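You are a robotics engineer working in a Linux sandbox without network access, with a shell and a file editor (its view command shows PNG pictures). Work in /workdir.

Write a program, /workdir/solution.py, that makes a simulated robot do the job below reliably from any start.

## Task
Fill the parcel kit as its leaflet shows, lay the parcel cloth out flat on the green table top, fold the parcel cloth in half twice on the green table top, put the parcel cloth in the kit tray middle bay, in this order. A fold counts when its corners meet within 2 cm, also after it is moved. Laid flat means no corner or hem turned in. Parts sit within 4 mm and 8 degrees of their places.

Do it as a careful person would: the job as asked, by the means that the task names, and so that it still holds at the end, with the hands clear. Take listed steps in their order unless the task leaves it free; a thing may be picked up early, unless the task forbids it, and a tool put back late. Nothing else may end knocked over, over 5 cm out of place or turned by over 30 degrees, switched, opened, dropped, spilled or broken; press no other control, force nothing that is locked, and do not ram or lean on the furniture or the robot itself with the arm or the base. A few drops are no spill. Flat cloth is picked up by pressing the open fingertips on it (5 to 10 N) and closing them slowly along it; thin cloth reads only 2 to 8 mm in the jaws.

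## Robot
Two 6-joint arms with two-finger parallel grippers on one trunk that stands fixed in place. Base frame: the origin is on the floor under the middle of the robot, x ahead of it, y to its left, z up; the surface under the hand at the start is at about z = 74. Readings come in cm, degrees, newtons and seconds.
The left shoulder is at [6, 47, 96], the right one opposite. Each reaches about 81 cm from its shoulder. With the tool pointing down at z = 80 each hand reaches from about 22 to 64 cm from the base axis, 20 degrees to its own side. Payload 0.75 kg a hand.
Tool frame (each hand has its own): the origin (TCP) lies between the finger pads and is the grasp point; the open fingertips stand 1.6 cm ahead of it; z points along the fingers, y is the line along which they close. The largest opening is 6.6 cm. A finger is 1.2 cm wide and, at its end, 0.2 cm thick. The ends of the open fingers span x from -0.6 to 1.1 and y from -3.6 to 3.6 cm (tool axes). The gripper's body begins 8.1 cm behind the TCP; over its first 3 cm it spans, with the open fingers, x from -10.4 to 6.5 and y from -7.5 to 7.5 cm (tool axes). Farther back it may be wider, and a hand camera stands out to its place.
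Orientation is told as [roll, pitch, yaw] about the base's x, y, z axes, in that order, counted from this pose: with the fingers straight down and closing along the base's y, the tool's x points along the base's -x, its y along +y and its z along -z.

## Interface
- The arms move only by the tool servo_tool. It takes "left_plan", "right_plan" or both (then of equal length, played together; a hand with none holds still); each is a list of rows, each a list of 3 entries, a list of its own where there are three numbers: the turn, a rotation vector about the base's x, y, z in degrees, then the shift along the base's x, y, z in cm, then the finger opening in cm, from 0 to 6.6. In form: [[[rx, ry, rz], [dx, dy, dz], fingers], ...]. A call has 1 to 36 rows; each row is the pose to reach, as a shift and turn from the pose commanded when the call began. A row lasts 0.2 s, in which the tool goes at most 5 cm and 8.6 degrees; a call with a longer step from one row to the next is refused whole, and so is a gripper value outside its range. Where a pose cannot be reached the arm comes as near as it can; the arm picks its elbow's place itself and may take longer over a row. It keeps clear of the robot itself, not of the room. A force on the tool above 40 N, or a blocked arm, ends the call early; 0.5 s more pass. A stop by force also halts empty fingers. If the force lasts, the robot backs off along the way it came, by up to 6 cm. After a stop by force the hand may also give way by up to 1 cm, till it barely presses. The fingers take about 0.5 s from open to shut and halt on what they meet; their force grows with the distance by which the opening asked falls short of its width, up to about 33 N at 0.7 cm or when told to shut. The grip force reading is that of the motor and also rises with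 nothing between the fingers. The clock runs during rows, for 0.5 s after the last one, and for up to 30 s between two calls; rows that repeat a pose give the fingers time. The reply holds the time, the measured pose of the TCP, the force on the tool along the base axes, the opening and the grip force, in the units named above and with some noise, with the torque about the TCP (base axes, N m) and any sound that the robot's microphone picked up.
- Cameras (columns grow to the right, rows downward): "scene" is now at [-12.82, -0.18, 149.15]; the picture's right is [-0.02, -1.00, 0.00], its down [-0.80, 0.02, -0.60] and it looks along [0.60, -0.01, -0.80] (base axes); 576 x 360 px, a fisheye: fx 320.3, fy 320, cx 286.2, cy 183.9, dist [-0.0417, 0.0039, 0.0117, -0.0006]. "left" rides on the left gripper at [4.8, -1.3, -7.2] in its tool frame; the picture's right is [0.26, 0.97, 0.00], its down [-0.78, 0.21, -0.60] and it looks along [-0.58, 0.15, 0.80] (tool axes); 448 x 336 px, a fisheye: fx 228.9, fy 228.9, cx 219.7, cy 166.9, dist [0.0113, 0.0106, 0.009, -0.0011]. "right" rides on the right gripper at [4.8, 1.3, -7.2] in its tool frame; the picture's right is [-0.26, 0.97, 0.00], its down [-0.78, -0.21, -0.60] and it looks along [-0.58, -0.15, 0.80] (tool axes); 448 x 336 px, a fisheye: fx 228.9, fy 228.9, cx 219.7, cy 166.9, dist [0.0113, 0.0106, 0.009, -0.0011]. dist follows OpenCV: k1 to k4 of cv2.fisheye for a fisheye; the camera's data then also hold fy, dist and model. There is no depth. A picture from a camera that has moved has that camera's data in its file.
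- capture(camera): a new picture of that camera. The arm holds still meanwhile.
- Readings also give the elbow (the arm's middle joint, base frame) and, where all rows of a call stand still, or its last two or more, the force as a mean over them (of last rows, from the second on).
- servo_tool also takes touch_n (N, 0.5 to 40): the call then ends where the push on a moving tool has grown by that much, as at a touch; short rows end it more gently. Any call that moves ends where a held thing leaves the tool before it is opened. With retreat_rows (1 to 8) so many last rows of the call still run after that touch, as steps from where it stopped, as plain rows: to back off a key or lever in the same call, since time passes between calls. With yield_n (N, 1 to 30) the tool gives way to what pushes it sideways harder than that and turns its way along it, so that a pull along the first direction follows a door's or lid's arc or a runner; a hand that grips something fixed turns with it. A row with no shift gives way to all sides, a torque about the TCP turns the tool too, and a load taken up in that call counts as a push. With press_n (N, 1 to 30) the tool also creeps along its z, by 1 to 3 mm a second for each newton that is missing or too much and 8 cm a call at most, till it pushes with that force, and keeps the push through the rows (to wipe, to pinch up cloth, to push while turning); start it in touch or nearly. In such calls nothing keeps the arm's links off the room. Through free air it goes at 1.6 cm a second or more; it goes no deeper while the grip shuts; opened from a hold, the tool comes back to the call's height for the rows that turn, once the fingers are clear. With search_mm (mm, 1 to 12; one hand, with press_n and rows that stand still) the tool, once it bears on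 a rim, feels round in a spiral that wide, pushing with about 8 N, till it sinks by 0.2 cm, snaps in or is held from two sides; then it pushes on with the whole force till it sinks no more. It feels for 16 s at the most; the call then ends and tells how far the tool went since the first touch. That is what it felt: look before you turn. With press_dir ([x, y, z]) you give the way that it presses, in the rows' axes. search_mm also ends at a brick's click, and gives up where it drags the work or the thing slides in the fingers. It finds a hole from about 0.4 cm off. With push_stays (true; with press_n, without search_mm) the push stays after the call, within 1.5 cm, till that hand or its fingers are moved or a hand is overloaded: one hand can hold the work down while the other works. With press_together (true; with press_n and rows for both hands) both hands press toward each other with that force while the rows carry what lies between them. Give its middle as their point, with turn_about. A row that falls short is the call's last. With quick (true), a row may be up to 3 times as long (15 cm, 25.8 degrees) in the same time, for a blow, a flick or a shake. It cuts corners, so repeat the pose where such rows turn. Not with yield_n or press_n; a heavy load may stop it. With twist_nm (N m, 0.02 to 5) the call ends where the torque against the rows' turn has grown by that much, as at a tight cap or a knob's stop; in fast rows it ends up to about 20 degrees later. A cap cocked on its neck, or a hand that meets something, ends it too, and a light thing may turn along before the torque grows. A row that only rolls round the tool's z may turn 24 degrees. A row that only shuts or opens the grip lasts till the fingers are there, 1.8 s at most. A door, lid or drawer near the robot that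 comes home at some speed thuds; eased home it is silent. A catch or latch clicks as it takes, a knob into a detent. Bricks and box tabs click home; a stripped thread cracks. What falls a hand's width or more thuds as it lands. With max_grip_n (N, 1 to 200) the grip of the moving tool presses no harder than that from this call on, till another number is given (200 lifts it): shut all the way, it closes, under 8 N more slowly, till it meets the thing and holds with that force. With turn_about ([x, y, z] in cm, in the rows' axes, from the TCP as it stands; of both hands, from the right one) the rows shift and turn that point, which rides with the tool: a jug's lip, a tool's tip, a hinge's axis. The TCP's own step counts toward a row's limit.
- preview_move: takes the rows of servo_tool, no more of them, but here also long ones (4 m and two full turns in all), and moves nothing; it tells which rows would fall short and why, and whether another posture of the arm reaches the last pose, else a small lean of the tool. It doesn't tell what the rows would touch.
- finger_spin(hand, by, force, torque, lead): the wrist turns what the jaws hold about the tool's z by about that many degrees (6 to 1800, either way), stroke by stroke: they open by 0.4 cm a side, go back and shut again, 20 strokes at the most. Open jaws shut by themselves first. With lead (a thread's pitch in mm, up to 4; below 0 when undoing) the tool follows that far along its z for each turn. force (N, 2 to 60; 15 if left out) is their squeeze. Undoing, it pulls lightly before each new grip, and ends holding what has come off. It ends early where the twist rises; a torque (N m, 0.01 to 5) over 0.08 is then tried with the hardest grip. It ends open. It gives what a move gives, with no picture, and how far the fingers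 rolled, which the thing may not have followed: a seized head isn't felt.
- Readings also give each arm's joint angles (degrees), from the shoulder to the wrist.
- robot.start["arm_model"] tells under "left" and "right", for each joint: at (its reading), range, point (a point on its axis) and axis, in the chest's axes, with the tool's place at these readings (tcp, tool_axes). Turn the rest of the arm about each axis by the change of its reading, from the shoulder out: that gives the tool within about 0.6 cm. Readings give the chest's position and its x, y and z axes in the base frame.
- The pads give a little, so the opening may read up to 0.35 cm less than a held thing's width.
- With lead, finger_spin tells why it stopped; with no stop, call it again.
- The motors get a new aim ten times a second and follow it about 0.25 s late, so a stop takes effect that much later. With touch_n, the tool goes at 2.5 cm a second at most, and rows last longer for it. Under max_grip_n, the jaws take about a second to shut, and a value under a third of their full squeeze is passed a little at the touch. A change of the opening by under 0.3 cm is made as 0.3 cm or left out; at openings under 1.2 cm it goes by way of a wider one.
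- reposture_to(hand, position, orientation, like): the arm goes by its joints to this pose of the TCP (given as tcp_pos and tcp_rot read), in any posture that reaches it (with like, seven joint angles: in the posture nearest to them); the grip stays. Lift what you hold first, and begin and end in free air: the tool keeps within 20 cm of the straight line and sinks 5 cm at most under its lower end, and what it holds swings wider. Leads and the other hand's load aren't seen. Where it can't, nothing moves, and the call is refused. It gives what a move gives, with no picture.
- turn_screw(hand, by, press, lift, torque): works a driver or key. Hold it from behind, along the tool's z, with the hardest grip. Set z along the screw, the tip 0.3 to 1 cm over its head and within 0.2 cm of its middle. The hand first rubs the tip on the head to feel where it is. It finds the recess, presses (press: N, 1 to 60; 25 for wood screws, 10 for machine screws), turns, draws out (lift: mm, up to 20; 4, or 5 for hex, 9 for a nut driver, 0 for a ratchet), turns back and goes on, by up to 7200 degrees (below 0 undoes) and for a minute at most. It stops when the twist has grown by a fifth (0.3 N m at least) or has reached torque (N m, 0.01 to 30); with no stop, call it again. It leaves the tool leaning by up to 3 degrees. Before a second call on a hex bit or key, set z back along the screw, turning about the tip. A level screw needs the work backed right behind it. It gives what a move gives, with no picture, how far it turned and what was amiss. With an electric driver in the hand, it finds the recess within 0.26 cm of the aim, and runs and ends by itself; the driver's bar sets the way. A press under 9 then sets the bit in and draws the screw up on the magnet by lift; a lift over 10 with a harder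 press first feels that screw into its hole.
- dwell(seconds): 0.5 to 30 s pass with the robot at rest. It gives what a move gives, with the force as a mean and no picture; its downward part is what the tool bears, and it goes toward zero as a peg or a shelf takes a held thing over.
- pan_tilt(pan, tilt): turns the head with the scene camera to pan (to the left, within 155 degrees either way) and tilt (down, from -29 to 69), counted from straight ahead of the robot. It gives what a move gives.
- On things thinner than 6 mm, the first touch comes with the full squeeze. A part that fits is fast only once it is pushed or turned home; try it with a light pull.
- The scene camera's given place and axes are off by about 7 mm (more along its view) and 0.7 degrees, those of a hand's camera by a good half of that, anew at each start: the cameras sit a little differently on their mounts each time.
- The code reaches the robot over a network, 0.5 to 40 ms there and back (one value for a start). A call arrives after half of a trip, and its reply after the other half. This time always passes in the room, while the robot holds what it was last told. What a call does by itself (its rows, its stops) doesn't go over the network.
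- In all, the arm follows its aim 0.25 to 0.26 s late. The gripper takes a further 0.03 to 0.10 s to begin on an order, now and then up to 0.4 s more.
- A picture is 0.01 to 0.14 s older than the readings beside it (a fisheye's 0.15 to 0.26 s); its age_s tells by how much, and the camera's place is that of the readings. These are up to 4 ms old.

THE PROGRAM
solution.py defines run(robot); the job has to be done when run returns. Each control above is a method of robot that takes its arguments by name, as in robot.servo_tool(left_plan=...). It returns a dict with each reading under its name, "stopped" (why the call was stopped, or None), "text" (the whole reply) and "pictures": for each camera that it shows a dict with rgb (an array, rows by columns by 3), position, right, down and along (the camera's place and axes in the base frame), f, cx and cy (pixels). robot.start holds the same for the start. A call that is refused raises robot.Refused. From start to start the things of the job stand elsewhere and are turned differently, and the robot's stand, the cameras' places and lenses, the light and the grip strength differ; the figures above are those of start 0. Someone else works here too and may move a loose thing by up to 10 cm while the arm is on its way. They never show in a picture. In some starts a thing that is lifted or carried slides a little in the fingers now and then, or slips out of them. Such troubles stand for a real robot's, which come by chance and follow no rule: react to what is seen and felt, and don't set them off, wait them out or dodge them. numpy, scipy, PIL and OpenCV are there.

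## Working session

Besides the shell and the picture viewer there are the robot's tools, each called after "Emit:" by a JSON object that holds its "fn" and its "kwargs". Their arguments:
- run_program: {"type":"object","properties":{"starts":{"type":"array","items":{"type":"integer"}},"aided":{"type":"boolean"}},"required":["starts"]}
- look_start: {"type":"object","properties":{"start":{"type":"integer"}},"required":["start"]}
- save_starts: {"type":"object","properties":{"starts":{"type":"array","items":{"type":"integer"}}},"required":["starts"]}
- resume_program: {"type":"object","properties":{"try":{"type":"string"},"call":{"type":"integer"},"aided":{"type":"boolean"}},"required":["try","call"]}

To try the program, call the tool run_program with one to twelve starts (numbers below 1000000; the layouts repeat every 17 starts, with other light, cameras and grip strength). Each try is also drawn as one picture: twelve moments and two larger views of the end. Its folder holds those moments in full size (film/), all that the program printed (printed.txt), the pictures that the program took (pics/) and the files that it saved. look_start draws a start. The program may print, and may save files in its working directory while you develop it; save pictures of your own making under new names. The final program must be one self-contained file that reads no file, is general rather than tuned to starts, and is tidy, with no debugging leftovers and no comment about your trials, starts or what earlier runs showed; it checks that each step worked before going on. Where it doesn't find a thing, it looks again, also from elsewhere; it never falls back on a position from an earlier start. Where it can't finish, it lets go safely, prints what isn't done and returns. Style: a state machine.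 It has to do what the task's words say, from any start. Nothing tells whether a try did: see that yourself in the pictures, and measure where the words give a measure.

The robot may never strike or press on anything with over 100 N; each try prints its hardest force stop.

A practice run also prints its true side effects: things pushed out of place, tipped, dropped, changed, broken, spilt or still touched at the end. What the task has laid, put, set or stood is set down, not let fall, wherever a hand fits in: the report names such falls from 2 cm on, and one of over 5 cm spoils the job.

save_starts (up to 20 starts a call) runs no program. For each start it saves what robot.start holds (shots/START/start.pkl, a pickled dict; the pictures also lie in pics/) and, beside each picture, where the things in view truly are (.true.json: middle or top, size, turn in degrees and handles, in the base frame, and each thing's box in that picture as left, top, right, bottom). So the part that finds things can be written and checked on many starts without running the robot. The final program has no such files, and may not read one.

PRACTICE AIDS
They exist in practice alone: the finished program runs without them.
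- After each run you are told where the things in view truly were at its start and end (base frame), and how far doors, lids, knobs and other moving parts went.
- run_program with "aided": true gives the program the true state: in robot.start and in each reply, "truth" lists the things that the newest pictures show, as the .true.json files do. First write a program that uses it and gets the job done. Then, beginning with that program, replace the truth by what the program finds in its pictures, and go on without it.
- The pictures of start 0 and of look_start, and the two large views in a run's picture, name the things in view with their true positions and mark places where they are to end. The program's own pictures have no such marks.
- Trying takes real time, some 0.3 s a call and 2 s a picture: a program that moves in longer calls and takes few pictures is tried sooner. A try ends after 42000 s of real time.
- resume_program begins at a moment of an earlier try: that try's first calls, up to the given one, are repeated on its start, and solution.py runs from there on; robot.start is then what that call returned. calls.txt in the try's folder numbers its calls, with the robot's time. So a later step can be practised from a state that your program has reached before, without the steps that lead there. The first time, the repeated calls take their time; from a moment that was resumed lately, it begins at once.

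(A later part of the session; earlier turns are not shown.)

```bash
cd /workdir; cat src/h_cloth.py
```

```text
# ---------------------------------------------------------------- laying out, folding and stowing the cloth

class Cloth:
    """Spreads the cloth by its corners, folds it twice, and lays it in the tray.

    It is folded from far to near, then from right to left, so its four corners end at the near left.
    """

    SIZES = ((SHORT, LONG), (LONG, SHORT / 2), (LONG / 2, SHORT / 2))
    DUTIES = ("the cloth is not laid flat", "its first fold is not made", "its second fold is not made",
              "it is not in the middle bay")

    def __init__(self, rig, finder):
        self.rig, self.finder = rig, finder
        self.hands = Hands(rig, finder.cloth)
        self.outline = self.expected = self.tail = self.pinched = None
        self.spans = []
        self.rounds = self.folds = self.misses = self.stage = 0
        self.smoothed = False

    @property
    def board(self):
        """Where the leaflet begins, behind the place for the cloth."""
        return apply(self.finder.leaflet.T, [[0, -LEAFLET.WIDTH / 2, 0], [0, 8, 0]])[:, 0].min()

    @property
    def wall(self):
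        """Where the tray begins, to the right of the place for the cloth."""
        return apply(self.finder.tray.T, TRAY.pieces()[0])[:, 1].max()

    # ------------------------------------------------------------ looking

    def picture(self, arm=None):
        view = self.rig.picture(arm)
        for thing in (self.finder.leaflet, self.finder.tray):
            for piece in thing.shape.pieces():
                view.hide(apply(thing.T, piece), 2)
        dbg.view(self, view)  # DBG
        return view

    def seen(self, *views):
        return Outline(views, self.finder.front)

    def expect(self, middle, one, other):
        """Notes a rectangle as the place where the cloth should now be."""
        shares = mesh(*[np.linspace(-0.54, 0.54, 7)] * 2)
        points = (middle + shares[np.abs(shares).max(1) > 0.5] @ (one, other))[:, :2]
        self.expected = np.maximum(points, (self.finder.front + 0.8, -np.inf))

    def look(self):
        """Looks at the cloth from both sides, and again wherever its border was hidden."""
        rig, finder = self.rig, self.finder
        points, self.expected = self.expected, None
        for arm in rig.arms:
            arm.grip = OPEN
        if points is None:
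            rig.park(*rig.arms)
            finder.overview()
            points = self.seen(self.picture()).rim[::10]
        middle, views = points.mean(0), []
        wanted = {arm: points[np.sign(arm.shoulder[1]) * (points - middle)[:, 1] > -3] for arm in rig.arms}
        for distance in (36, 30, 38):
            goals = {arm: rig.viewpoint(arm, on_table((own.min(0) + own.max(0)) / 2), distance,
                                        pitches=(-15, -30, -45, 0), points=on_table(own)) for arm, own in wanted.items()}
            goals = {arm: T for arm, T in goals.items() if T is not None}
            crowded = len(goals) == 2 and apart(*(arm.balls(T, OPEN) for arm, T in goals.items())) < 4
            for group in [{arm: T} for arm, T in goals.items()] if crowded else [goals]:
                rig.go_all(({rig.other(arm): rig.other(arm).park for arm in group} if crowded else {}) | group)
                views += [self.picture(arm) for arm in group]
            scene = self.picture()
            self.outline = self.seen(scene, *views)
            hidden = self.outline.rim[~self.outline.sure]
            if len(hidden) < 12:
                break
            hidden = hidden[norm(hidden - hidden[len(hidden) // 2]) < 15]
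            wanted = {min(rig.arms, key=lambda arm: norm(arm.shoulder[:2] - hidden.mean(0))): hidden}
        finder.cloth.shape, finder.cloth.T = Heap(self.outline.chart, self.outline.mask), np.eye(4)
        dbg.outline(self, [scene] + views)  # DBG

    def approach(self, grabs, poses):
        """Brings the hands over their pinches, makes sure that the cloth still lies as it did, and gives their views."""
        self.hands.hover({arm: shifted(T, -grabs[arm].draw) for arm, T in poses.items()},
                         {arm: grab.opening for arm, grab in grabs.items()})
        views = {arm: self.picture(arm) for arm in grabs}
        now = self.seen(*views.values())
        inner = cv2.erode(np.uint8(self.outline.mask), np.ones((7, 7))) > 0
        gone = (inner & (now.seen > 0) & (now.values < 0.2)).sum() * Outline.STEP ** 2
        log('gone', gone)  # DBG
        if gone > 15:
            raise Retry("the cloth has been moved")
        return views

    def offset(self, view, ear, reach):
        """How far from an ear's supposed tip the view shows its outermost edges to meet; nothing, if not within reach."""
        try:
            now = Outline([view], self.finder.front, ear.tip)
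        except Retry:
            return np.zeros(3)
        axes = np.array([ear.along, ear.across])
        rim, tip = (on_table(now.rim[now.sure]) - ear.tip) @ axes.T, np.zeros(2)
        for radius in (reach + 3, 4.5):
            near = rim[norm(rim - tip) < radius]
            if len(near) < 20:
                return np.zeros(3)
            tip = np.percentile(near, 10, axis=0)
        log('offset', ear.tip[:2], tip, len(near), norm(near - tip).min())  # DBG
        return tip @ axes * (norm(tip) < reach and norm(near - tip).min() < 1.8)

    def inspect(self):
        """Tells the step that the cloth is ready for."""
        self.look()
        size, flat = self.SIZES[self.folds], self.folds == 0
        if flat and not self.smoothed and not self.outline.fault(size, 2.2, 3.5, False):
            return "smooth"
        fault = self.outline.fault(size, *((1.2, 2.2), (2.4, 3.5), (2.8, 3.5))[self.folds], flat)
        if fault and self.folds and dbg.V.get('go on'): log('FAULT', fault); fault = None  # DBG
        if fault:
            print(f"the cloth is not {'flat' if flat else 'folded well'} yet: {fault}")
            self.folds = self.misses = 0
        self.stage = 0 if fault else self.folds + 1
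        return "spread" if fault else ("fold", "fold over", "stow")[self.folds]

    # ------------------------------------------------------------ spreading

    def pairs(self):
        """Pairs of corners, the most promising first: those that look most like the ends of a long hem."""
        found, last = [], np.array(self.spans[-2:])
        short = 0.25 if self.spans and last[-1] < 32.5 else 1.0 if len(last) == 2 and (abs(last - 36) < 4).all() else 0.6
        for a, b in itertools.combinations(self.outline.corners()[:7], 2):
            share, angle = self.outline.between(a.point, b.point), abs(wrap(a.inward - b.inward))
            adjacent, long = expit(28 * (0.39 - share)), expit(60 * share - 0.06 * angle - 10)
            value = 0.1 + adjacent * (long + short * (1 - long))
            for corner in (a, b):
                value *= np.interp(corner.score, (0, 0.1, 0.2, 0.4, 0.55), (0.3, 0.45, 0.7, 1.1, 1.25))
                if self.tail is not None and (corner.point - self.outline.middle) @ self.tail > 4:
                    value *= 1.25
            if self.tail is not None and last[-1] >= 40:
                value *= 1 if sum(norm(self.pinched - corner.point).min() < 8 for corner in (a, b)) == 1 else 0.1
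            if 17 < norm(b.point - a.point) < LONG + 2.5:
                found.append((value, a, b))
        return sorted(found, key=lambda entry: -entry[0])

    @staticmethod
    def corner_grab(corner):
        return Grab(corner.point + 2.3 * turn(2, corner.inward)[:, 0], corner.inward + 90, 4.4,
                    slack=30 if corner.score > 0.2 else 45)

    def lift_plan(self, corners):
        """The grabs that bring two corners up side by side, and to which side the cloth will trail from them."""
        left, right = self.rig.arms
        grabs = {arm: self.corner_grab(corner) for arm, corner in corners.items()}
        line, middle = grabs[left].point - grabs[right].point, (grabs[left].point + grabs[right].point) / 2
        body = sum(c.score * turn(2, c.inward)[:, 0] for c in corners.values()) + 0.02 * (self.outline.middle - middle)
        sense, swivel = np.sign(np.cross(body, line)[2]), wrap(90 - heading(line))
        shares = np.array([0, 0.33, 0.66, 1])
        centres = middle + shares[:, None] * (on_table((36, 6)) - middle) + (7 + 25 * shares[:, None]) * Z
        for arm, side in ((left, 1), (right, -1)):
            spin = np.clip(wrap(90 - 90 * sense - 45 * side * sense - corners[arm].inward - swivel), -50, 50)
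            grabs[arm].stops = [*(centres + side * 0.46 * turn(2, shares * swivel) @ line),
                                on_table((35 - 12 * sense, 9 + 18 * side), 1)]
            grabs[arm].spins = np.r_[shares, 1] * (swivel + spin)
        return grabs, sense

    def choose(self):
        """The best pair of corners that the hands can take: grabs, plan and side; None if there is none."""
        left, right = self.rig.arms
        pairs, ease, options = self.pairs(), {}, []
        least = 0.18 if norm(self.outline.middle - on_table((36, 5))) > 13 else 0
        for value, a, b in pairs:
            for corners in ({left: a, right: b}, {left: b, right: a}):
                for key in corners.items():
                    if key not in ease:
                        ease[key] = self.hands.ease(key[0], self.corner_grab(key[1]))
                if unit(corners[left].point - corners[right].point)[1] > -0.45 and value > least * pairs[0][0]:
                    options.append((sum(ease[key] for key in corners.items()) / 6 - np.log(value), corners))
        for cost, corners in sorted(options, key=lambda entry: entry[0])[:6]:
            if np.isfinite(cost):
                grabs, sense = self.lift_plan(corners)
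                effort, plan = self.hands.plan(grabs)
                log('pair', cost, effort, sense, [(a.name, c.point[:2], c.inward, c.score) for a, c in corners.items()])  # DBG
                if plan:
                    return grabs, plan, sense
        return None

    def hang(self, tips):
        """How far the cloth hangs down between the hands."""
        view, drops = self.picture(), np.arange(45, 15, -0.5)
        points = np.linspace(*tips, 15)[:, None] - drops[:, None] * Z
        covered = (sample(view.covered(), view.pixel(points)) * view.sees(points)).mean(0) > 0.25
        log('hang', drops[covered.argmax()], covered.any())  # DBG
        return np.clip(drops[covered.argmax()] - 1 if covered.any() else SHORT - 3, 24, LONG - 3)

    def spread(self):
        """Lifts two corners, stretches the cloth between them and lays it down trailing."""
        hands = self.hands
        self.rounds += 1
        choice = self.choose()
        if not choice or self.rounds % 8 == 0:
            return "fetch"
        grabs, plan, sense = choice
        self.approach(grabs, plan[0])
        hands.take(grabs, plan[0], dict.fromkeys(grabs, 0.12))
        self.finder.cloth.T, self.smoothed = None, False
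        hands.carry(plan[1:-1], 2.5)
        self.lay_out(hands.stretch(plan[-2]), sense)
        return "inspect"

    def lay_out(self, span, sense):
        """Lays down the cloth that hangs between the hands, trailing from them along x with this sense."""
        rig, hands, front = self.rig, self.hands, self.finder.front
        sides = dict(zip(rig.arms, (Y, -Y)))
        length = SHORT - 3 if span < 40 else 23.0
        if span <= 32.5:
            hands.carry(hands.onward({arm: [on_table((35, 4), 44) + span / 2 * side] for arm, side in sides.items()}), 2.5)
            length = self.hang([apply(arm.tcp, PAD) for arm in rig.arms])
        depth = min(length + 3, SHORT)
        least = front + (1.3 if front < 20 else 2.5)
        near = np.clip(self.board - SHORT - 4.4, least, max(23, least)) + (SHORT - depth) / 2
        drag = np.clip(self.board - 0.5 - near - depth if sense > 0 else near - 17.8, 2.0, 5)
        for smoothing, back, aside in itertools.product((True, False), (0, 1.5, 3.5), (0, -2.5, 3)):
            middle = on_table((near + depth / 2, max(9.3 if span > 32.5 else 6, self.wall + 8 + span / 2) + aside))
            end = middle - sense * (depth / 2 - 3 - back) * X
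            way = trailing(end, sense * X, length, drag, length + 3 - depth)
            way = way if smoothing else np.vstack([way, end + 0.8 * Z])
            draws = {arm: 1.5 * (sense * X - side) for arm, side in sides.items()}
            landings = {arm: Grab(end + span / 2 * side - draws[arm], upright_yaw(arm.tcp) + 90, 4.6, draws[arm], 30)
                        for arm, side in sides.items() if smoothing}
            plan = hands.onward({arm: way + span / 2 * side for arm, side in sides.items()}, landings)
            if plan:
                break
        log('lay', span, sense, near, length, smoothing, back, aside, plan and list(plan[-1].values()))  # DBG
        if landings:
            hands.lay(landings, plan)
        else:
            hands.carry(plan)
            hands.release(rig.arms)
        self.tail, self.pinched = sense * X, end + np.outer((0.5, -0.5), span * Y)
        self.spans.append(span)
        self.expect(middle, X * depth, Y * max(span + 6, 34))

    def smooth(self):
        """Wipes out the corners that were pinched, and any other that is not sharp."""
        hands, quad = self.hands, self.outline.quad()
        sharp = [corner.point for corner in self.outline.corners() if corner.score > 0.3]
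        self.smoothed, self.expected = True, self.outline.rim[::10]
        for row in np.split(np.argsort(quad[:, 0]), 2):
            ears = {}
            for arm, k in zip(self.rig.arms, row[np.argsort(-quad[row, 1])]):
                if (all(norm(point - quad[k]) > 1.2 for point in sharp)
                        or self.tail is not None and norm(self.pinched - quad[k]).min() < 9):
                    sides = unit(quad[k - 3] - quad[k]), unit(quad[k - 1] - quad[k])
                    options = [Ear(quad[k], *sides, angle, (0, 0)).pinch(OPEN, -3) for angle in (45, 30, 60)]
                    costs = [hands.ease(arm, grab) + 1.5 * bool(number) for number, grab in enumerate(options)]
                    log('smooth', arm.name, quad[k][:2], costs)  # DBG
                    if np.isfinite(min(costs)):
                        ears[arm] = options[np.argmin(costs)]
            plan = ears and hands.plan(ears)[1]
            if plan:
                hands.hover(plan[0], dict.fromkeys(ears, 0.9))
                hands.wipe(ears, plan[0])
        return "inspect"

    def fetch(self):
        """Brings the cloth within reach of both hands, or shakes it up, by taking it with one."""
        hands, options = self.hands, []
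        middle, shake = self.outline.middle, self.rounds % 8 == 0
        for corner, arm in itertools.product(self.outline.corners()[:7], self.rig.arms):
            grab = self.corner_grab(corner)
            lead = unit(on_table((36, 3)) - middle)
            end = on_table((36, 3), 1) + 9 * lead
            grab.stops = [grab.point + 6 * Z, *([on_table((33, 3 - 8 * arm.sign), 44)] * shake), end + 6 * Z, end]
            grab.spins = np.zeros(len(grab.stops))
            options.append((hands.ease(arm, grab) / 3 - 3 * unit(corner.point - middle) @ lead - corner.score, arm, grab))
        for _, arm, grab in sorted(options, key=lambda entry: entry[0])[:6]:
            plan = hands.plan({arm: grab})[1]
            if plan:
                log('fetch', arm.name, grab.point, grab.stops[-1])  # DBG
                self.approach({arm: grab}, plan[0])
                hands.take({arm: grab}, plan[0], {arm: 0.12})
                self.finder.cloth.T = self.tail = None
                hands.carry(plan[1:], 2.5)
                hands.release([arm])
                return "inspect"
        raise Retry("no hand reaches the cloth")

    def put_down(self):
        """After a mishap: lowers what the hands still hold onto the middle of the table, and frees them."""
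        rig, hands = self.rig, self.hands
        arms, self.expected = hands.holding, None
        for arm in rig.arms:
            if arm not in arms:
                rig.fingers({arm: max(arm.width, 3.0)})
                rig.rise(arm)
        if len(arms) == 1:
            rig.park(rig.other(arms[0]))
        tips = np.array([apply(arm.tcp, PAD) for arm in arms])
        if arms and (tips[:, 2].max() > TABLE + 4 or tips[:, 1].max() < self.wall):
            middle, height = tips.mean(0), tips[:, 2].max() - TABLE
            offsets = (tips - middle) * (1, 1, 0)
            offsets *= 15 / max(15, norm(offsets[0]))
            lifts = [on_table(middle, 36), on_table((38, 2), 36)] * int(middle[1] < self.wall + 5)
            for x, y in ((29, 6), (33, 9), (27, 0), (36, 3)):
                way = np.array((lifts or [on_table((42, y), min(height, 36))])
                               + [on_table((x + 7, y), min(height, 36) / 2 + 1), on_table((x, y), 1)])
                plan = hands.onward({arm: way + offset for arm, offset in zip(arms, offsets)})
                if plan:
                    hands.carry(plan)
                    break
            self.tail = None
        if arms:
            hands.release(arms)

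    # ------------------------------------------------------------ folding

    def crease_grabs(self, ends, tips):
        """The grabs that lift the cloth by the crease between its ends, and trail its hems to the place for their tips."""
        across, hang = unit(ends[0] - ends[1]), (SHORT - 5.5) / 2
        swivel, half, end = wrap(90 - heading(across)), norm(ends[0] - ends[1]) / 2 - 2.8, tips + (hang + 0.5) * X
        way = np.vstack([trailing(end, -X, hang, 5) + 0.3 * Z, end + 0.7 * Z])
        middle, grabs = ends.mean(0) - 0.33 * np.cross(across, Z), {}
        for arm, sense in zip(self.rig.arms, (1, -1)):
            grab = grabs[arm] = Grab(middle + sense * half * across, heading(across) + 90, 5.5)
            grab.stops = np.vstack([grab.point + (hang + 5) * Z, way + sense * half * Y])
            grab.spins = swivel * np.r_[0, np.ones(len(way))]
        return grabs

    def fold(self):
        """Pinches the cloth at both ends of the crease, lifts it so that it hangs double, and lays it down trailing."""
        hands, quad = self.hands, self.outline.quad()
        middles = (quad + np.roll(quad, -1, 0)) / 2
        ends = max((middles[::2], middles[1::2]), key=lambda ends: norm(ends[0] - ends[1]))
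        for x, y in itertools.product((0, 1.5, -1.5), (13.5, 11.5)):
            tips = on_table((max(28.5, self.finder.front + 5.5) + x, y))
            grabs = self.crease_grabs(ends[np.argsort(-ends[:, 1])], tips)
            cost, plan = hands.plan(grabs)
            log('fold way', ends[:, :2].round(1).tolist(), tips[:2], cost)  # DBG
            if plan:
                break
        else:
            print("the hands do not reach the crease")
            return "spread"
        self.approach(grabs, plan[0])
        dbg.status('before fold')  # DBG
        hands.take(grabs, plan[0], dict.fromkeys(grabs, 0.12))
        self.finder.cloth.T = self.tail = None
        hands.carry(plan[1:3], 2.0)
        self.rig.call("dwell", seconds=0.5)
        hands.carry(plan[3:], 1.5)
        hands.loosen(grabs, 3.0, 0.1 * Z, 2.5 * (X + Z))
        self.expect(tips + SHORT / 4 * X, SHORT / 2 * X, LONG * Y)
        self.folds = 1
        return "inspect"

    def fold_over(self):
        """Lifts the strip's right end with both hands, and turns it over onto the left end, which it draws near."""
        rig, hands, quad = self.rig, self.hands, self.outline.quad()
        start, end = (row[np.argsort(row[:, 0])] for row in np.split(quad[np.argsort(quad[:, 1])], 2))
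        along = unit(end[1] - start[1])
        across = np.cross(along, Z)
        ears = {rig.left: Ear(start[0], along, across, 0, (-0.65, 1.5)), rig.right: Ear(start[1], along, -across, 0, (-0.6, 1.6))}
        grabs = {arm: ear.pinch(4.6, 1.2) for arm, ear in ears.items()}
        arc = np.array([(-22.5, 22), (-18.5, 19), (-9, 13), (-3, 5.5), (0, 1.5)]) @ (along, Z)
        for y in max(5, self.wall + 24.5) + np.array([0, 1.5, -1.5]):
            move = (y - grabs[rig.left].shut[1]) * along
            for grab in grabs.values():
                grab.stops, grab.spins = grab.shut + np.vstack([3 * along + 6 * Z, move + arc]), np.zeros(6)
            cost, plan = hands.plan(grabs)
            log('fold over way', start[:, :2].round(1).tolist(), y, cost, plan and list(plan[0].values()))  # DBG
            if plan:
                break
        else:
            print("the hands do not reach the end of the folded cloth")
            self.folds = 0
            return "spread"
        views = self.approach(grabs, plan[0])
        poses = {arm: shifted(T, self.offset(views[arm], ears[arm], 2.5)) for arm, T in plan[0].items()}
        dbg.quick(self, 'before')  # DBG
        hands.take(grabs, poses, dict.fromkeys(grabs, 0.24))
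        dbg.quick(self, 'taken', rig.left)  # DBG
        self.finder.cloth.T = None
        hands.carry(plan[1:-1], 2.2)
        tail = Ear(start[0] + move + 7.7 * along, -along, across, 0, (0, 0))
        corner = tail.tip + self.offset(self.picture(rig.left), tail, 4)
        dbg.quick(self, 'aim', None, corner)  # DBG
        pads = {arm: apply(arm.tcp, PAD) * (1, 1, 0) for arm in grabs}
        goal = on_table(corner - 3.95 * along + 1.9 * across, 1.5) - pads[rig.left]
        hands.carry(hands.onward({arm: [pad + goal + 1.5 * Z, pad + goal] for arm, pad in pads.items()}), 1.0)
        hands.loosen(grabs, 2.4, 1.2 * along, along + 3 * Z)
        dbg.quick(self, 'folded', rig.left)  # DBG
        self.expect(corner - LONG / 4 * along + SHORT / 4 * across, LONG / 2 * along, SHORT / 2 * across)
        self.folds, self.misses = 2, 0
        grabs = {rig.left: Ear(corner + 0.4 * Z, -along, across, 0, (-0.35, 1.9)).pinch(OPEN, -2)}
        plan = hands.plan(grabs)[1]
        if plan:
            rig.slide(rig.right, shifted(rig.right.tcp, 4 * Z - 10 * Y))
            hands.wipe(grabs, plan[0])
        return "inspect"

    # ------------------------------------------------------------ stowing

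    def berths(self, along):
        """Where the packet's middle is to lie, and the turns that set its long side along the bay."""
        tray = self.finder.tray.T
        return [(apply(tray, (TRAY.FLOOR + 0.2) * Z), wrap(heading(sense * tray[:, 0]) - heading(along))) for sense in (1, -1)]

    def packet_grab(self, ear, quad, place, swivel):
        """The grab across the ear that holds its four corners together, and trails the packet to its place."""
        grab, middle = Grab(ear.at(5.2), heading(ear.way) + 90, OPEN), quad.mean(0)
        grab = dbg.V['grab'](ear) if 'grab' in dbg.V else grab  # DBG
        R, away = turn(2, swivel), unit(middle - grab.shut)
        hang, end = ((quad - grab.shut) @ away).max(), place + R @ (grab.shut - middle + 0.7 * away)
        way = np.vstack([trailing(end, R @ away, hang, 1.0), end + 0.6 * Z])
        high = [on_table(point, hang + 13) for point in (middle, (middle + way[0]) / 2, way[0])]
        grab.stops = np.array([grab.shut + 4 * away + 8 * Z, grab.shut + 8 * away + (hang + 5) * Z, *high, *way])
        grab.spins = swivel * np.r_[0, 0, 0.2, 0.6, np.ones(len(way) + 1)]
        if 'dress' in dbg.V: dbg.V['dress'](grab, R @ ear.way)  # DBG
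        return grab

    def left_behind(self, arm, ear):
        """Whether a layer still lies at an ear that this hand has lifted."""
        view = self.picture(arm)
        points = ear.start + mesh(np.linspace(0.3, 2.5, 8), np.linspace(0.3, 2.5, 8)) @ (ear.along, ear.across)
        share = (sample(view.covered(), view.pixel(points)) * view.sees(points)).mean()
        log('behind', share, view.sees(points).mean()); dbg.quick(self, 's-lifted'); share = dbg.behind(ear.tip, self.folds, share)  # DBG
        return share > 0.3

    def stow(self):
        """Takes the packet by its four corners, trails it into the middle bay, and pats the corners down."""
        rig, hands, finder, arm = self.rig, self.hands, self.finder, self.rig.right
        finder.follow(finder.tray, rig.picture())
        quad = self.outline.quad()
        k = (quad @ (X - Y)).argmin()
        across, along = unit(np.array(sorted((quad[k - 1] - quad[k], quad[k - 3] - quad[k]), key=norm)))
        ear, options = Ear(quad[k], along, across, 45, (0, 0)), []
        for place, swivel in self.berths(along):
            grab = self.packet_grab(ear, quad, place, swivel)
            cost, plan = hands.plan({arm: grab})
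            log('stow way', swivel, cost)  # DBG
            options.append((cost + abs(swivel) / 180 + 3 * (turn(2, swivel) @ ear.way)[0], plan, grab, turn(2, swivel)))
        _, plan, grab, R = min(options, key=lambda entry: entry[0])
        if not plan:
            raise Retry("the right hand cannot take the packet to the tray")
        log('stow', quad[k], grab.point, grab.closing, [plan[0][arm], plan[-1][arm]])  # DBG
        view = self.approach({arm: grab}, plan[0])[arm]
        poses = {arm: shifted(plan[0][arm], self.offset(view, ear, 2.5))}
        dbg.quick(self, 's-before')  # DBG
        hands.take({arm: grab}, poses, {arm: 0.3}, 10)
        hands.carry(plan[1:2])
        if self.left_behind(arm, ear):
            print("a layer of the cloth was left behind")
            hands.lay({arm: grab}, [poses])
            self.expected, self.misses = self.outline.rim[::10], self.misses + 1
            return "inspect"
        finder.cloth.T = None
        hands.carry(plan[2:6], 2.6)
        dbg.quick(self, 's-hanging', arm)  # DBG
        hands.carry(plan[6:], 1.6)
        dbg.quick(self, 's-landed', arm)  # DBG
        if 'let go' in dbg.V: return dbg.V['let go'](self, grab, R @ ear.way, grab.stops[-1] + R @ (ear.tip - grab.shut))  # DBG
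        hands.loosen([arm], 4.0, 0.1 * Z, -3.5 * arm.tcp[:3, 2])
        dbg.quick(self, 's-opened', arm)  # DBG
        self.pat(arm, grab.stops[-1] + R @ (ear.at(2.4) - grab.shut) - 0.3 * Z, heading(R @ ear.way))
        dbg.quick(self, 's-patted', arm)  # DBG
        return "check"

    def pat(self, arm, point, closing):
        plan = self.hands.plan({arm: Grab(point, closing, 0.9, slack=45)})[1]
        if plan:
            self.rig.glide({arm: [shifted(plan[0][arm], 4.5 * Z)]}, 1.5, openings={arm: 0.9})
            self.hands.press(plan[0], 6)
            self.hands.lift([arm], 9)

    def check(self):
        """Looks whether the packet lies in the middle bay, inside its walls."""
        rig, tray = self.rig, self.finder.tray
        floor = apply(tray.T, mesh(np.linspace(-7, 7, 15), np.linspace(-5, 5, 11), [TRAY.FLOOR + 1]))
        walls = apply(tray.T, TRAY.lines[np.abs(TRAY.lines[:, 1]) < 10, :3])
        rig.right.grip = OPEN
        goal = rig.viewpoint(rig.right, pos(tray.T), 28, pitches=(-30, -15, -45, 0), points=walls)
        if goal is not None:
            rig.go(rig.right, goal)
        view = rig.picture(rig.right)
        filled, covered = ((sample(view.share("cloth", "white", "tinted"), view.pixel(points)) > 0.5)[view.sees(points)]
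                           for points in (floor, walls))
        log('check', filled.sum(), len(filled), covered.sum(), len(covered)); dbg.view(self, view, 'check'); dbg.quick(self, 'stowed')  # DBG
        if filled.sum() < 0.4 * len(filled) + 1:
            raise Retry("the packet is not in the middle bay")
        self.stage = len(self.DUTIES)
        return "finish"
```

```bash
cd /workdir; cat src/z_job.py; cat dev/e10.py; cat dev/dbg.py
```

```text
# ---------------------------------------------------------------- the job

class Job:
    """The state machine. Each state gives the name of the next one."""

    PATIENCE = {"kit": 20, "cloth": 46}

    def __init__(self, robot):
        self.rig = Rig(robot)
        self.finder = Finder(self.rig)
        self.kit = Kit(self.rig, self.finder)
        self.cloth = Cloth(self.rig, self.finder)
        self.calibrated = False
        self.views = []

    @property
    def carrier(self):
        return next((arm for arm in self.rig.arms[::-1] if arm.load), None)

    @property
    def progress(self):
        return sum(slot.thing is not None for slot in self.kit.slots) + self.cloth.stage

    def wake(self):
        rig = self.rig
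        rig.call("pan_tilt", pan=-3, tilt=52)
        rig.must({arm: arm.line(arm.tcp, pose(pos(arm.tcp) * (0, 1, 0) + (28, 0, 106), DOWN)) for arm in rig.arms})
        rig.park(*rig.arms)
        return "calibrate"

    def calibrate(self):
        self.finder.overview()
        snap('scene', self.finder.scene)  # DBG
        self.views = self.finder.calibrate()
        self.calibrated = True
        return "survey"

    def survey(self):
        self.finder.look_around(self.views)
        for t in self.finder.parts: log(t.shape.name, t.T, dbg.truth(t) if t.T is not None else '')  # DBG
        self.views = []
        return "take"

    def take(self):
        return self.kit.take() if self.kit.slot else "inspect"

    def pass_on(self):
        self.kit.pass_block()
        return "seat"

    def set_down(self):
        self.kit.set_down(self.carrier)
        return "take"

    def seat(self):
        self.kit.seat()
        return "take"

    def inspect(self):
        return self.cloth.inspect()

    def spread(self):
        return self.cloth.spread()

    def smooth(self):
        return self.cloth.smooth()

    def fetch(self):
        return self.cloth.fetch()

    def fold(self):
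        return self.cloth.fold()

    def fold_over(self):
        return self.cloth.fold_over()

    def stow(self):
        return self.cloth.stow()

    def check(self):
        return self.cloth.check()

    def regain(self):
        """Lays down whatever of the cloth the hands still hold."""
        self.cloth.put_down()
        return "inspect"

    def recover(self):
        """Frees the hands, looks at everything anew, and goes back to the step that is due."""
        rig, finder, kit = self.rig, self.finder, self.kit
        for arm in rig.arms[::-1]:
            if arm.load and not holds(arm, arm.load.shape):
                if rig.other(arm).load is None:
                    arm.load.T = arm.tcp @ arm.held
                    finder.lose(arm.load)
                arm.load = None
        if rig.left.load and rig.right.load:
            kit.let_go(rig.left, OPEN, 8)
        for arm in rig.arms:
            if not arm.load and arm.grip < 1:
                rig.fingers({arm: OPEN})
            rig.rise(arm)
        if not self.calibrated:
            rig.park(*rig.arms)
            return "calibrate"
        if not self.carrier:
            kit.check_slot()
        rig.park(*rig.arms)
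        tray = finder.tray.T
        finder.refresh(finder.overview())
        snap('recover', finder.scene)  # DBG
        if not self.carrier:
            finder.look_around([finder.scene], (False, True), finder.trace)
            return "take"
        arm, thing = self.carrier, self.carrier.load
        moved = norm(pos(finder.tray.T) - pos(tray)) > 1
        crowded = kit.staging(arm, thing, arm.held, kit.free_spots(thing))[1] is None
        if thing.standing and thing.shape is kit.slot.shape and (moved or crowded):
            return "seat" if arm is rig.right else "pass on" if isinstance(thing.shape, Block) else "set down"
        return "set down"

    def give_up(self):
        """Puts down what the hands hold, and tells what is left to do."""
        left = [f"the {slot.shape.name} is not in its place" for slot in self.kit.slots if not slot.thing]
        print("Not done:", "; ".join(left + list(Cloth.DUTIES[self.cloth.stage:])))
        for arm in self.rig.arms[::-1]:
            if arm.load:
                self.kit.abandon(arm)
        if not self.kit.slot:
            self.cloth.put_down()
        return "finish"

    def finish(self):
        for arm in self.rig.arms:
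            self.rig.rise(arm)
        self.rig.park(*self.rig.arms)
        return "done"

    STATES = {"wake": wake, "calibrate": calibrate, "survey": survey, "take": take, "pass on": pass_on,
              "set down": set_down, "seat": seat, "recover": recover, "inspect": inspect, "spread": spread,
              "smooth": smooth, "fetch": fetch, "fold": fold, "fold over": fold_over, "stow": stow,
              "check": check, "regain": regain, "give up": give_up, "finish": finish}

    def run(self, state="wake"):
        best, idle = self.progress, 0
        while state != "done":
            dbg.mark(self, state, globals())  # DBG
            try:
                state = self.STATES[state](self)
            except Retry as problem:
                print(f"{state}: {problem}")
                log('RETRY', problem)  # DBG
                state = {"give up": "finish", "finish": "done"}.get(state, "recover" if self.kit.slot else "regain")
            best, idle = max(best, self.progress), 0 if self.progress > best else idle + 1
            if idle >= self.PATIENCE["kit" if self.kit.slot else "cloth"] and state not in ("finish", "done"):
                state = "give up"


def run(robot):
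    if (again := dbg.resumed(robot, globals())): return again[0].run(again[1])  # DBG
    Job(robot).run()
# ---- dev: quick clear, truth-aimed fold-2 and stow experiments
import os, time, traceback, json
def bias(job):
    A, B = [], []
    for t in job.finder.parts:
        c = [np.array(u['centre']) for u in dbg.STATE.get('truth') or [] if u['name'] == t.shape.name]
        if t.T is not None and c:
            c = min(c, key=lambda p: norm(p - t.middle))
            if norm(c - t.middle) < 2.5: A.append(c[:2]); B.append(t.middle[:2])
    if len(A) > 3:
        A, B = np.array(A), np.array(B); a, b = A - A.mean(0), B - B.mean(0)
        ang = np.degrees(np.arctan2((a[:, 0] * b[:, 1] - a[:, 1] * b[:, 0]).sum(), (a * b).sum()))
        R = turn(2, ang); dbg.BIAS[0] = pose(np.r_[B.mean(0), 0] - R @ np.r_[A.mean(0), 0], R); log('BIAS', len(A), ang, B.mean(0) - A.mean(0))
def clear(job):
    rig, f, kit = job.rig, job.finder, job.kit; L, R = rig.arms
    todo = [t for t in [f.black, f.pink] + f.parts if t.T is not None and t.middle[0] < 64 and abs(t.middle[1] - 8) < (44 if isinstance(t.shape, Block) else 36)]
    dump = {L: pose((25, 84, 92), tool(60)), R: pose((25, -92, 92), tool(-60))}
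    for _ in range(14):
        jobs = {}
        for arm in (L, R):
            for t in sorted(todo, key=lambda t: norm(t.middle - arm.shoulder)):
                w = kit.picks(arm, t) if all(t is not o for o, _ in jobs.values()) else None
                if w and all(apart(arm.balls(w[0][1], OPEN), o.balls(T, OPEN)) > 6 for o, (_, T) in jobs.items()): jobs[arm] = (t, w[0][1]); break
        if not jobs: break
        try:
            for a, (t, T) in jobs.items(): a.grip = wide(t.shape); todo.remove(t)
            rig.go_all({a: backed(T, 6) for a, (t, T) in jobs.items()})
            rig.glide({a: [T] for a, (t, T) in jobs.items()}, 2.5); rig.fingers({a: 0 for a in jobs})
            log('clear', [(t.shape.name, a.width) for a, (t, T) in jobs.items()])
            for a, (t, T) in jobs.items(): t.T = None
            rig.glide({a: [shifted(T, 17 * Z)] for a, (t, T) in jobs.items()}, 4)
            rig.go_all({a: dump[a] for a in jobs}); rig.fingers({a: OPEN for a in jobs})
        except Retry as e:
            log('RETRY', e); rig.fingers({a: OPEN for a in rig.arms}); [rig.rise(a) for a in rig.arms]
    for slot in kit.slots: slot.thing = True
    return 'inspect'

def ticket():
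    "a number that no other start of this run has drawn"
    d = '/workdir/dev/tickets/' + os.path.basename(os.getcwd())[:3]; os.makedirs(d, exist_ok=True)
    for k in range(99):
        try: os.close(os.open(f'{d}/{k}', os.O_CREAT | os.O_EXCL)); return k
        except FileExistsError: pass
def variant(name):
    for k in ('grab', 'dress', 'let go'): dbg.V.pop(k, None)
    log('XP VARIANT', name)
    if name == 'vee':
        dbg.V['grab'] = lambda ear: Ear(ear.tip, ear.along, ear.across, 45, (1.45, 1.45)).pinch(OPEN, 1)
        def dress(grab, way): grab.stops[-1] += 0.5 * Z
        def go(c, grab, way, tip):
            arm = c.rig.right; c.hands.loosen([arm], 2.2, 0.8 * Z, -3.5 * arm.tcp[:3, 2]); dbg.quick(c, 's-opened', arm)
            c.pat(arm, grab.stops[-1] - 0.8 * Z, heading(way) + 90); dbg.quick(c, 's-patted', arm); return 'check'
        dbg.V.update({'dress': dress, 'let go': go})
    if name == 'abut':
        dbg.V['grab'] = lambda ear: Ear(ear.tip, ear.along, ear.across, 42, (-0.1, -0.1)).pinch(4.4, 3)
        def dress(grab, way):
            grab.stops[-1] += 0.7 * Z; grab.leans = 25 * np.cross(Z, -way) * np.r_[np.zeros(7), 0.2, 0.5, 0.8, 1, 1, 1][:, None]
        def go(c, grab, way, tip):
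            arm = c.rig.right; c.hands.loosen([arm], 2.4, 0.4 * Z - 0.5 * way, -3.5 * arm.tcp[:3, 2]); dbg.quick(c, 's-opened', arm)
            G = {arm: Grab(tip - 1.0 * Z + 3.6 * way, heading(way), OPEN, 3.3 * way, heel=-5)}; plan = c.hands.plan(G)[1]
            if plan: c.hands.wipe(G, plan[0]); dbg.quick(c, 's-wiped', arm)
            return 'check'
        dbg.V.update({'dress': dress, 'let go': go})
KINDS = ('across', 'vee', 'abut')
def stow(job):
    c = job.cloth
    if not hasattr(c, 'ticket'): c.ticket, c.trials = ticket(), 0
    spread = dbg.quick(c, 'packet') or 0; variant(KINDS[(c.ticket + c.trials) % 3]); c.trials += 1
    if c.trials > 2 or spread > 3.0 or time.time() - T0 > 60 * (CAP - 12): return c.stow()
    place = on_table((36, -2 + max(0, c.wall + 22)), 0.2); c.berths = lambda along: [(place, wrap(-90 - heading(along)))]
    try: n = c.stow()
    finally: del c.berths
    if n == 'check': c.expect(place, 16 * X, 22 * Y)
    return 'inspect'
def give_up(job):
    if not job.kit.slot or not job.calibrated: return job.give_up()
    job.give_up(); log('KIT SKIPPED')
    for t in job.finder.parts + [job.finder.black, job.finder.pink]:
        if t.placed: t.middle_kept = True
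    return 'clear'
CAP = 125
def run(robot):
    global T0
    if (again := dbg.resumed(robot, globals())): job, state = again
    else: job, state = Job(robot), 'wake'
    T0 = time.time(); dbg.V.update({'quick': 1, 'keep': 1, 'go on': 1, 'true behind': 1})
    def wrap_state(name, f):
        def g(job):
            if time.time() - T0 > 60 * CAP and name not in ('finish', 'check', 'stow') or name == 'spread' and time.time() - T0 > 60 * (CAP - 25):
                log('TIME UP'); dbg.status('end'); return 'done'
            try:
                n = f(job); log('did', name, 'min', (time.time() - T0) / 60)
                if name == 'survey': bias(job)
                return n
            except Retry:
                if name == 'check': log('XP failed', traceback.format_exc()[-200:]); return 'finish'
                raise
            except Exception as e:
                log('EXCEPTION', traceback.format_exc()); raise Retry('EXCEPTION ' + repr(e)[:80])
        return g
    Job.STATES = {k: wrap_state(k, f) for k, f in (Job.STATES | {'clear': clear, 'stow': stow, 'give up': give_up}).items()}
    Job.PATIENCE = {'kit': 14, 'cloth': 30}; job.run(state); log('REAL MIN', (time.time() - T0) / 60, 'cpu', time.process_time())
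import numpy as np, pickle, cv2, time, os
from PIL import Image
np.set_printoptions(suppress=True,linewidth=220,precision=2)
QUIET=[False]; ECHO=[False]; STATE={'t':0,'n':0}
def fmt(a):
    if isinstance(a,np.ndarray) and a.shape==(4,4):
        return 'P(%.2f %.2f %.2f|x %.1f|z %.3f %.3f %.3f)'%(*a[:3,3],np.degrees(np.arctan2(a[1,0],a[0,0])),*a[:3,2])
    if isinstance(a,(float,np.floating)): return '%.2f'%a
    if isinstance(a,(list,tuple)): return '('+' '.join(fmt(x) for x in a)+')'
    return str(a)
def log(*a):
    s='[%d %.0f] '%(STATE['n'],STATE['t'])+' '.join(fmt(x) for x in a)
    if ECHO[0]: print(s)
    elif not QUIET[0]:
        with open('log.txt','a') as f: f.write(s+'\n')
def keep(name,obj):
    if ECHO[0] or QUIET[0]: return
    os.makedirs('keep',exist_ok=True)
    pickle.dump(obj,open('keep/%s.pkl'%name,'wb'))
def overlay(view,items=(),z=1):
    im=view.rgb.copy(); im[view.hidden>0]=im[view.hidden>0]//2+np.uint8([0,0,50])
    im=cv2.resize(im,None,fx=z,fy=z,interpolation=cv2.INTER_CUBIC)
    for k,it in enumerate(items):
        P=it[0].edges(it[1],view.eye)[0] if isinstance(it,tuple) else np.reshape(it,(-1,3))
        for u in (view.pixel(P)+.5)*z-.5: cv2.circle(im,(int(round(u[0])),int(round(u[1]))),1 if isinstance(it,tuple) else 2,[(0,255,255),(255,255,0),(255,0,255)][k%3],-1)
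    return im
def snap(name,view,items=()):
    if ECHO[0] or QUIET[0]: return
    os.makedirs('dbg',exist_ok=True)
    im=view if isinstance(view,np.ndarray) else overlay(view,items,2)
    Image.fromarray(im).save('dbg/%04d_%s.jpg'%(STATE['n'],name.replace(' ','_')),quality=90)
def truth(thing):
    """the true entry nearest to a thing's supposed middle, as text"""
    try:
        T=thing.T;m=thing.middle if hasattr(thing.shape,'length') else T[:3,3]-T[:3,2]*thing.shape.half[2]
        t=min((t for t in STATE['truth'] if t['name']==thing.shape.name),key=lambda t:np.linalg.norm(t['centre']-m))
        return 'mine-true %s true %s yaw %s tilt %s'%((m-t['centre']).round(2),t['centre'],t.get('yaw'),t.get('tilt'))
    except Exception as e: return ''
def _shared(G): return {k:v for k,v in G.items() if k in ('TRAY','BLACK','PINK','REEL','BOTTLE','CANDLE','WAX','SEAL','LEAFLET')}
def checkpoint(job,state,G):
    if ECHO[0] or QUIET[0]: return
    ids={id(v):k for k,v in _shared(G).items()};ids[id(job.rig.robot)]='robot'
    class P(pickle.Pickler):
        def persistent_id(s,o):
            if isinstance(o,type) and G.get(o.__name__) is o: return 'class '+o.__name__
            return ids.get(id(o))
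        def reducer_override(s,o):
            if type(o).__name__=='View': return (object.__new__,(type(o),),dict(o.__dict__,maps=None))
            return NotImplemented
    os.makedirs('keep',exist_ok=True)
    P(open('keep/ck%04d.pkl'%STATE['n'],'wb'),2).dump((job,state,dict(STATE)))
def restore(path,robot,G):
    class U(pickle.Unpickler):
        def persistent_load(s,k): return robot if k=='robot' else G[k[6:]] if k.startswith('class ') else G[k]
    job,state,st=U(open(path,'rb')).load();STATE.update(st)
    import glob; fs=glob.glob(os.path.dirname(path)+'/view*.pkl')
    if fs: BIAS[0]=pickle.load(open(sorted(fs)[-1],'rb'))['bias']
    return job,state
def resumed(robot,G):
    """(job,state) if this run is a resume; dev/resume.json maps 'time' of the moment to a checkpoint"""
    import glob,json
    if robot.start.get('time',0)<1: return None
    best=None
    for d in open('/workdir/dev/resume.txt').read().split():
        for l in open(f'/workdir/runs/{d}/log.txt'):
            if ' CHECKPOINT ' in l:
                w=l.split();k=w.index('CHECKPOINT');miss=abs(float(w[k+2])-robot.start['left_tcp_pos'][0])+abs(float(w[k+3])-robot.start['right_tcp_pos'][1])+abs(float(w[k+4])-robot.start['time'])/20
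                if best is None or miss<=best[0]: best=(miss,f'/workdir/runs/{d}/keep/ck%04d.pkl'%int(w[k+1]))
    job,state=restore(best[1],robot,G);log('resumed',best)
    return job,state
def mark(job,state,G):
    log('STATE',state,'CHECKPOINT',STATE['n'],job.rig.left.fk(job.rig.left.q)[0,3],job.rig.right.fk(job.rig.right.q)[1,3],float(STATE['t']))
    checkpoint(job,state,G)
# ---- cloth
V={}; BIAS=[np.eye(4)]
def tc():
    return next((t for t in STATE.get('truth') or [] if t['name']=='parcel cloth'),None)
def own():
    t=tc(); return None if not t or 'own_corners' not in t else np.array(t['own_corners'])@BIAS[0][:3,:3].T+BIAS[0][:3,3]
def view(c,v,name='v'):
    if ECHO[0] or QUIET[0]: return
    name+='-'+(v.arm.name if v.arm else 'scene'); snap(name,v.rgb)
    if V.get('keep'): keep('view%04d_%s'%(STATE['n'],name),dict(rgb=v.rgb,lens=v.lens,frame=v.frame,hidden=v.hidden,reference=v.reference,arm=v.arm and v.arm.name,truth=STATE.get('truth') or [],tcps=[b.tcp for b in c.rig.arms],bias=BIAS[0],tray=c.rig.things[0].T,leaflet=c.rig.things[3].T))
def status(name):
    C=own()
    if C is not None:
        D=np.linalg.norm(C[:,None]-C,axis=-1)
        log('TRUE',name,C.round(2).tolist(),'open',tc()['lies_open'],'top',tc()['top_z'],'d01 %.1f d32 %.1f d03 %.1f d12 %.1f max %.1f'%(D[0,1],D[3,2],D[0,3],D[1,2],D.max()))
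def shots(c,name):
    if not V.get('shots'): return
    for a in [a for a in c.rig.arms if a.tcp[0,3]>18 and abs(a.tcp[1,3])<56][:2]+[None]*(name!='pinched'): view(c,c.rig.picture(a),name)
    status(name); log('widths',[a.width for a in c.rig.arms],[a.tcp[:3,3] for a in c.rig.arms])
def crease(c,across):
    C=own()
    if C is None: return ''
    out=[]
    for a,b in (c.rig.arms,c.rig.arms[::-1]):
        p,q=[x.tcp[:3,:3]@(.25,0,1.6)+x.tcp[:3,3] for x in (a,b)]; d=(C-p)@across; near=np.linalg.norm(C-p,axis=1)<np.linalg.norm(C-q,axis=1)
        out.append(d[near].round(2).tolist())
    return 'true offsets %s'%out
def outline(c,vs):
    status('look')
    if ECHO[0] or QUIET[0]: return
    o=c.outline; m=o.middle; H=27; st=H/195; g=np.arange(H,-H,-st)[:390]; P=np.stack(np.meshgrid(g+m[0],g+m[1],[74.15],indexing='ij'),-1)[:,:,0]; acc=0;w=0
    for v in vs:
        k=v.sees(P)*(1/np.linalg.norm(P-v.eye,axis=-1))**8; u=v.pixel(P).astype(np.float32); acc=acc+k[...,None]*cv2.remap(v.rgb,u[...,0],u[...,1],cv2.INTER_LINEAR); w=w+k
    im=np.ascontiguousarray(np.uint8(acc/(w[...,None]+1e-40))); U=lambda p:(int(round((m[1]+H-p[1])/st)),int(round((m[0]+H-p[0])/st)))
    for p,s in zip(o.rim,o.sure): cv2.circle(im,U(p),0,(0,0,255) if s else (255,0,255))
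    for k,p in enumerate(own() if own() is not None else []): cv2.circle(im,U(p),2,(255,0,0),-1); cv2.putText(im,str(k),U(p-(2,0,0)),0,.4,(255,0,0),1)
    for k in o.corners()[:6]:
        a=np.radians(k.inward); cv2.line(im,U(k.point),U(k.point+2.3*np.array([np.cos(a),np.sin(a),0])),(0,255,255),1); cv2.putText(im,'%d'%(100*k.score),U(k.point+(1,0,0)),0,.45,(255,255,0),1)
    cv2.putText(im,'%.0f %.0f'%tuple(m[:2]),(300,385),0,.45,(255,255,255),1); snap('top',im)
def behind(corner,folds,share):
    """the true verdict, where there is one"""
    C=own()
    if C is None or not V.get('true behind'): return share
    near=C[np.argsort(np.linalg.norm(C[:,:2]-corner[:2],axis=1))[:2*folds]]
    low=near[:,2].min()<75.6; log('true behind',low,near[:,2]); return float(low)
def quick(c,name,arm=None,corner=None):
    "perhaps one hand picture, and the true tips"
    if not V.get('quick'): return
    if arm: view(c,c.rig.picture(arm),name)
    C=own(); nm=np.linalg.norm
    if C is None: return
    D=nm(C[:,None]-C,axis=-1); H=nm(C[:,None,:2]-C[:,:2],axis=-1); P=np.array([.25,0,1.6])
    near=[(a.name[0],k,t.round(1).tolist()) for a in c.rig.arms for k in range(4) for t in [a.tcp[:3,:3].T@(C[k]-a.tcp[:3,3])-P] if nm(t)<8 and a.width<3]
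    log('XP',name,'spread %.1f (3d %.1f)'%(H.max(),D.max()),'rel',(C-np.r_[C[:,:2].mean(0),74]).round(1).tolist(),'mean',C.mean(0)[:2],*(['corner',corner[:2]] if corner is not None else []),*(['tool',near,[a.width for a in c.rig.arms]] if near else []))
    return H.max()
```

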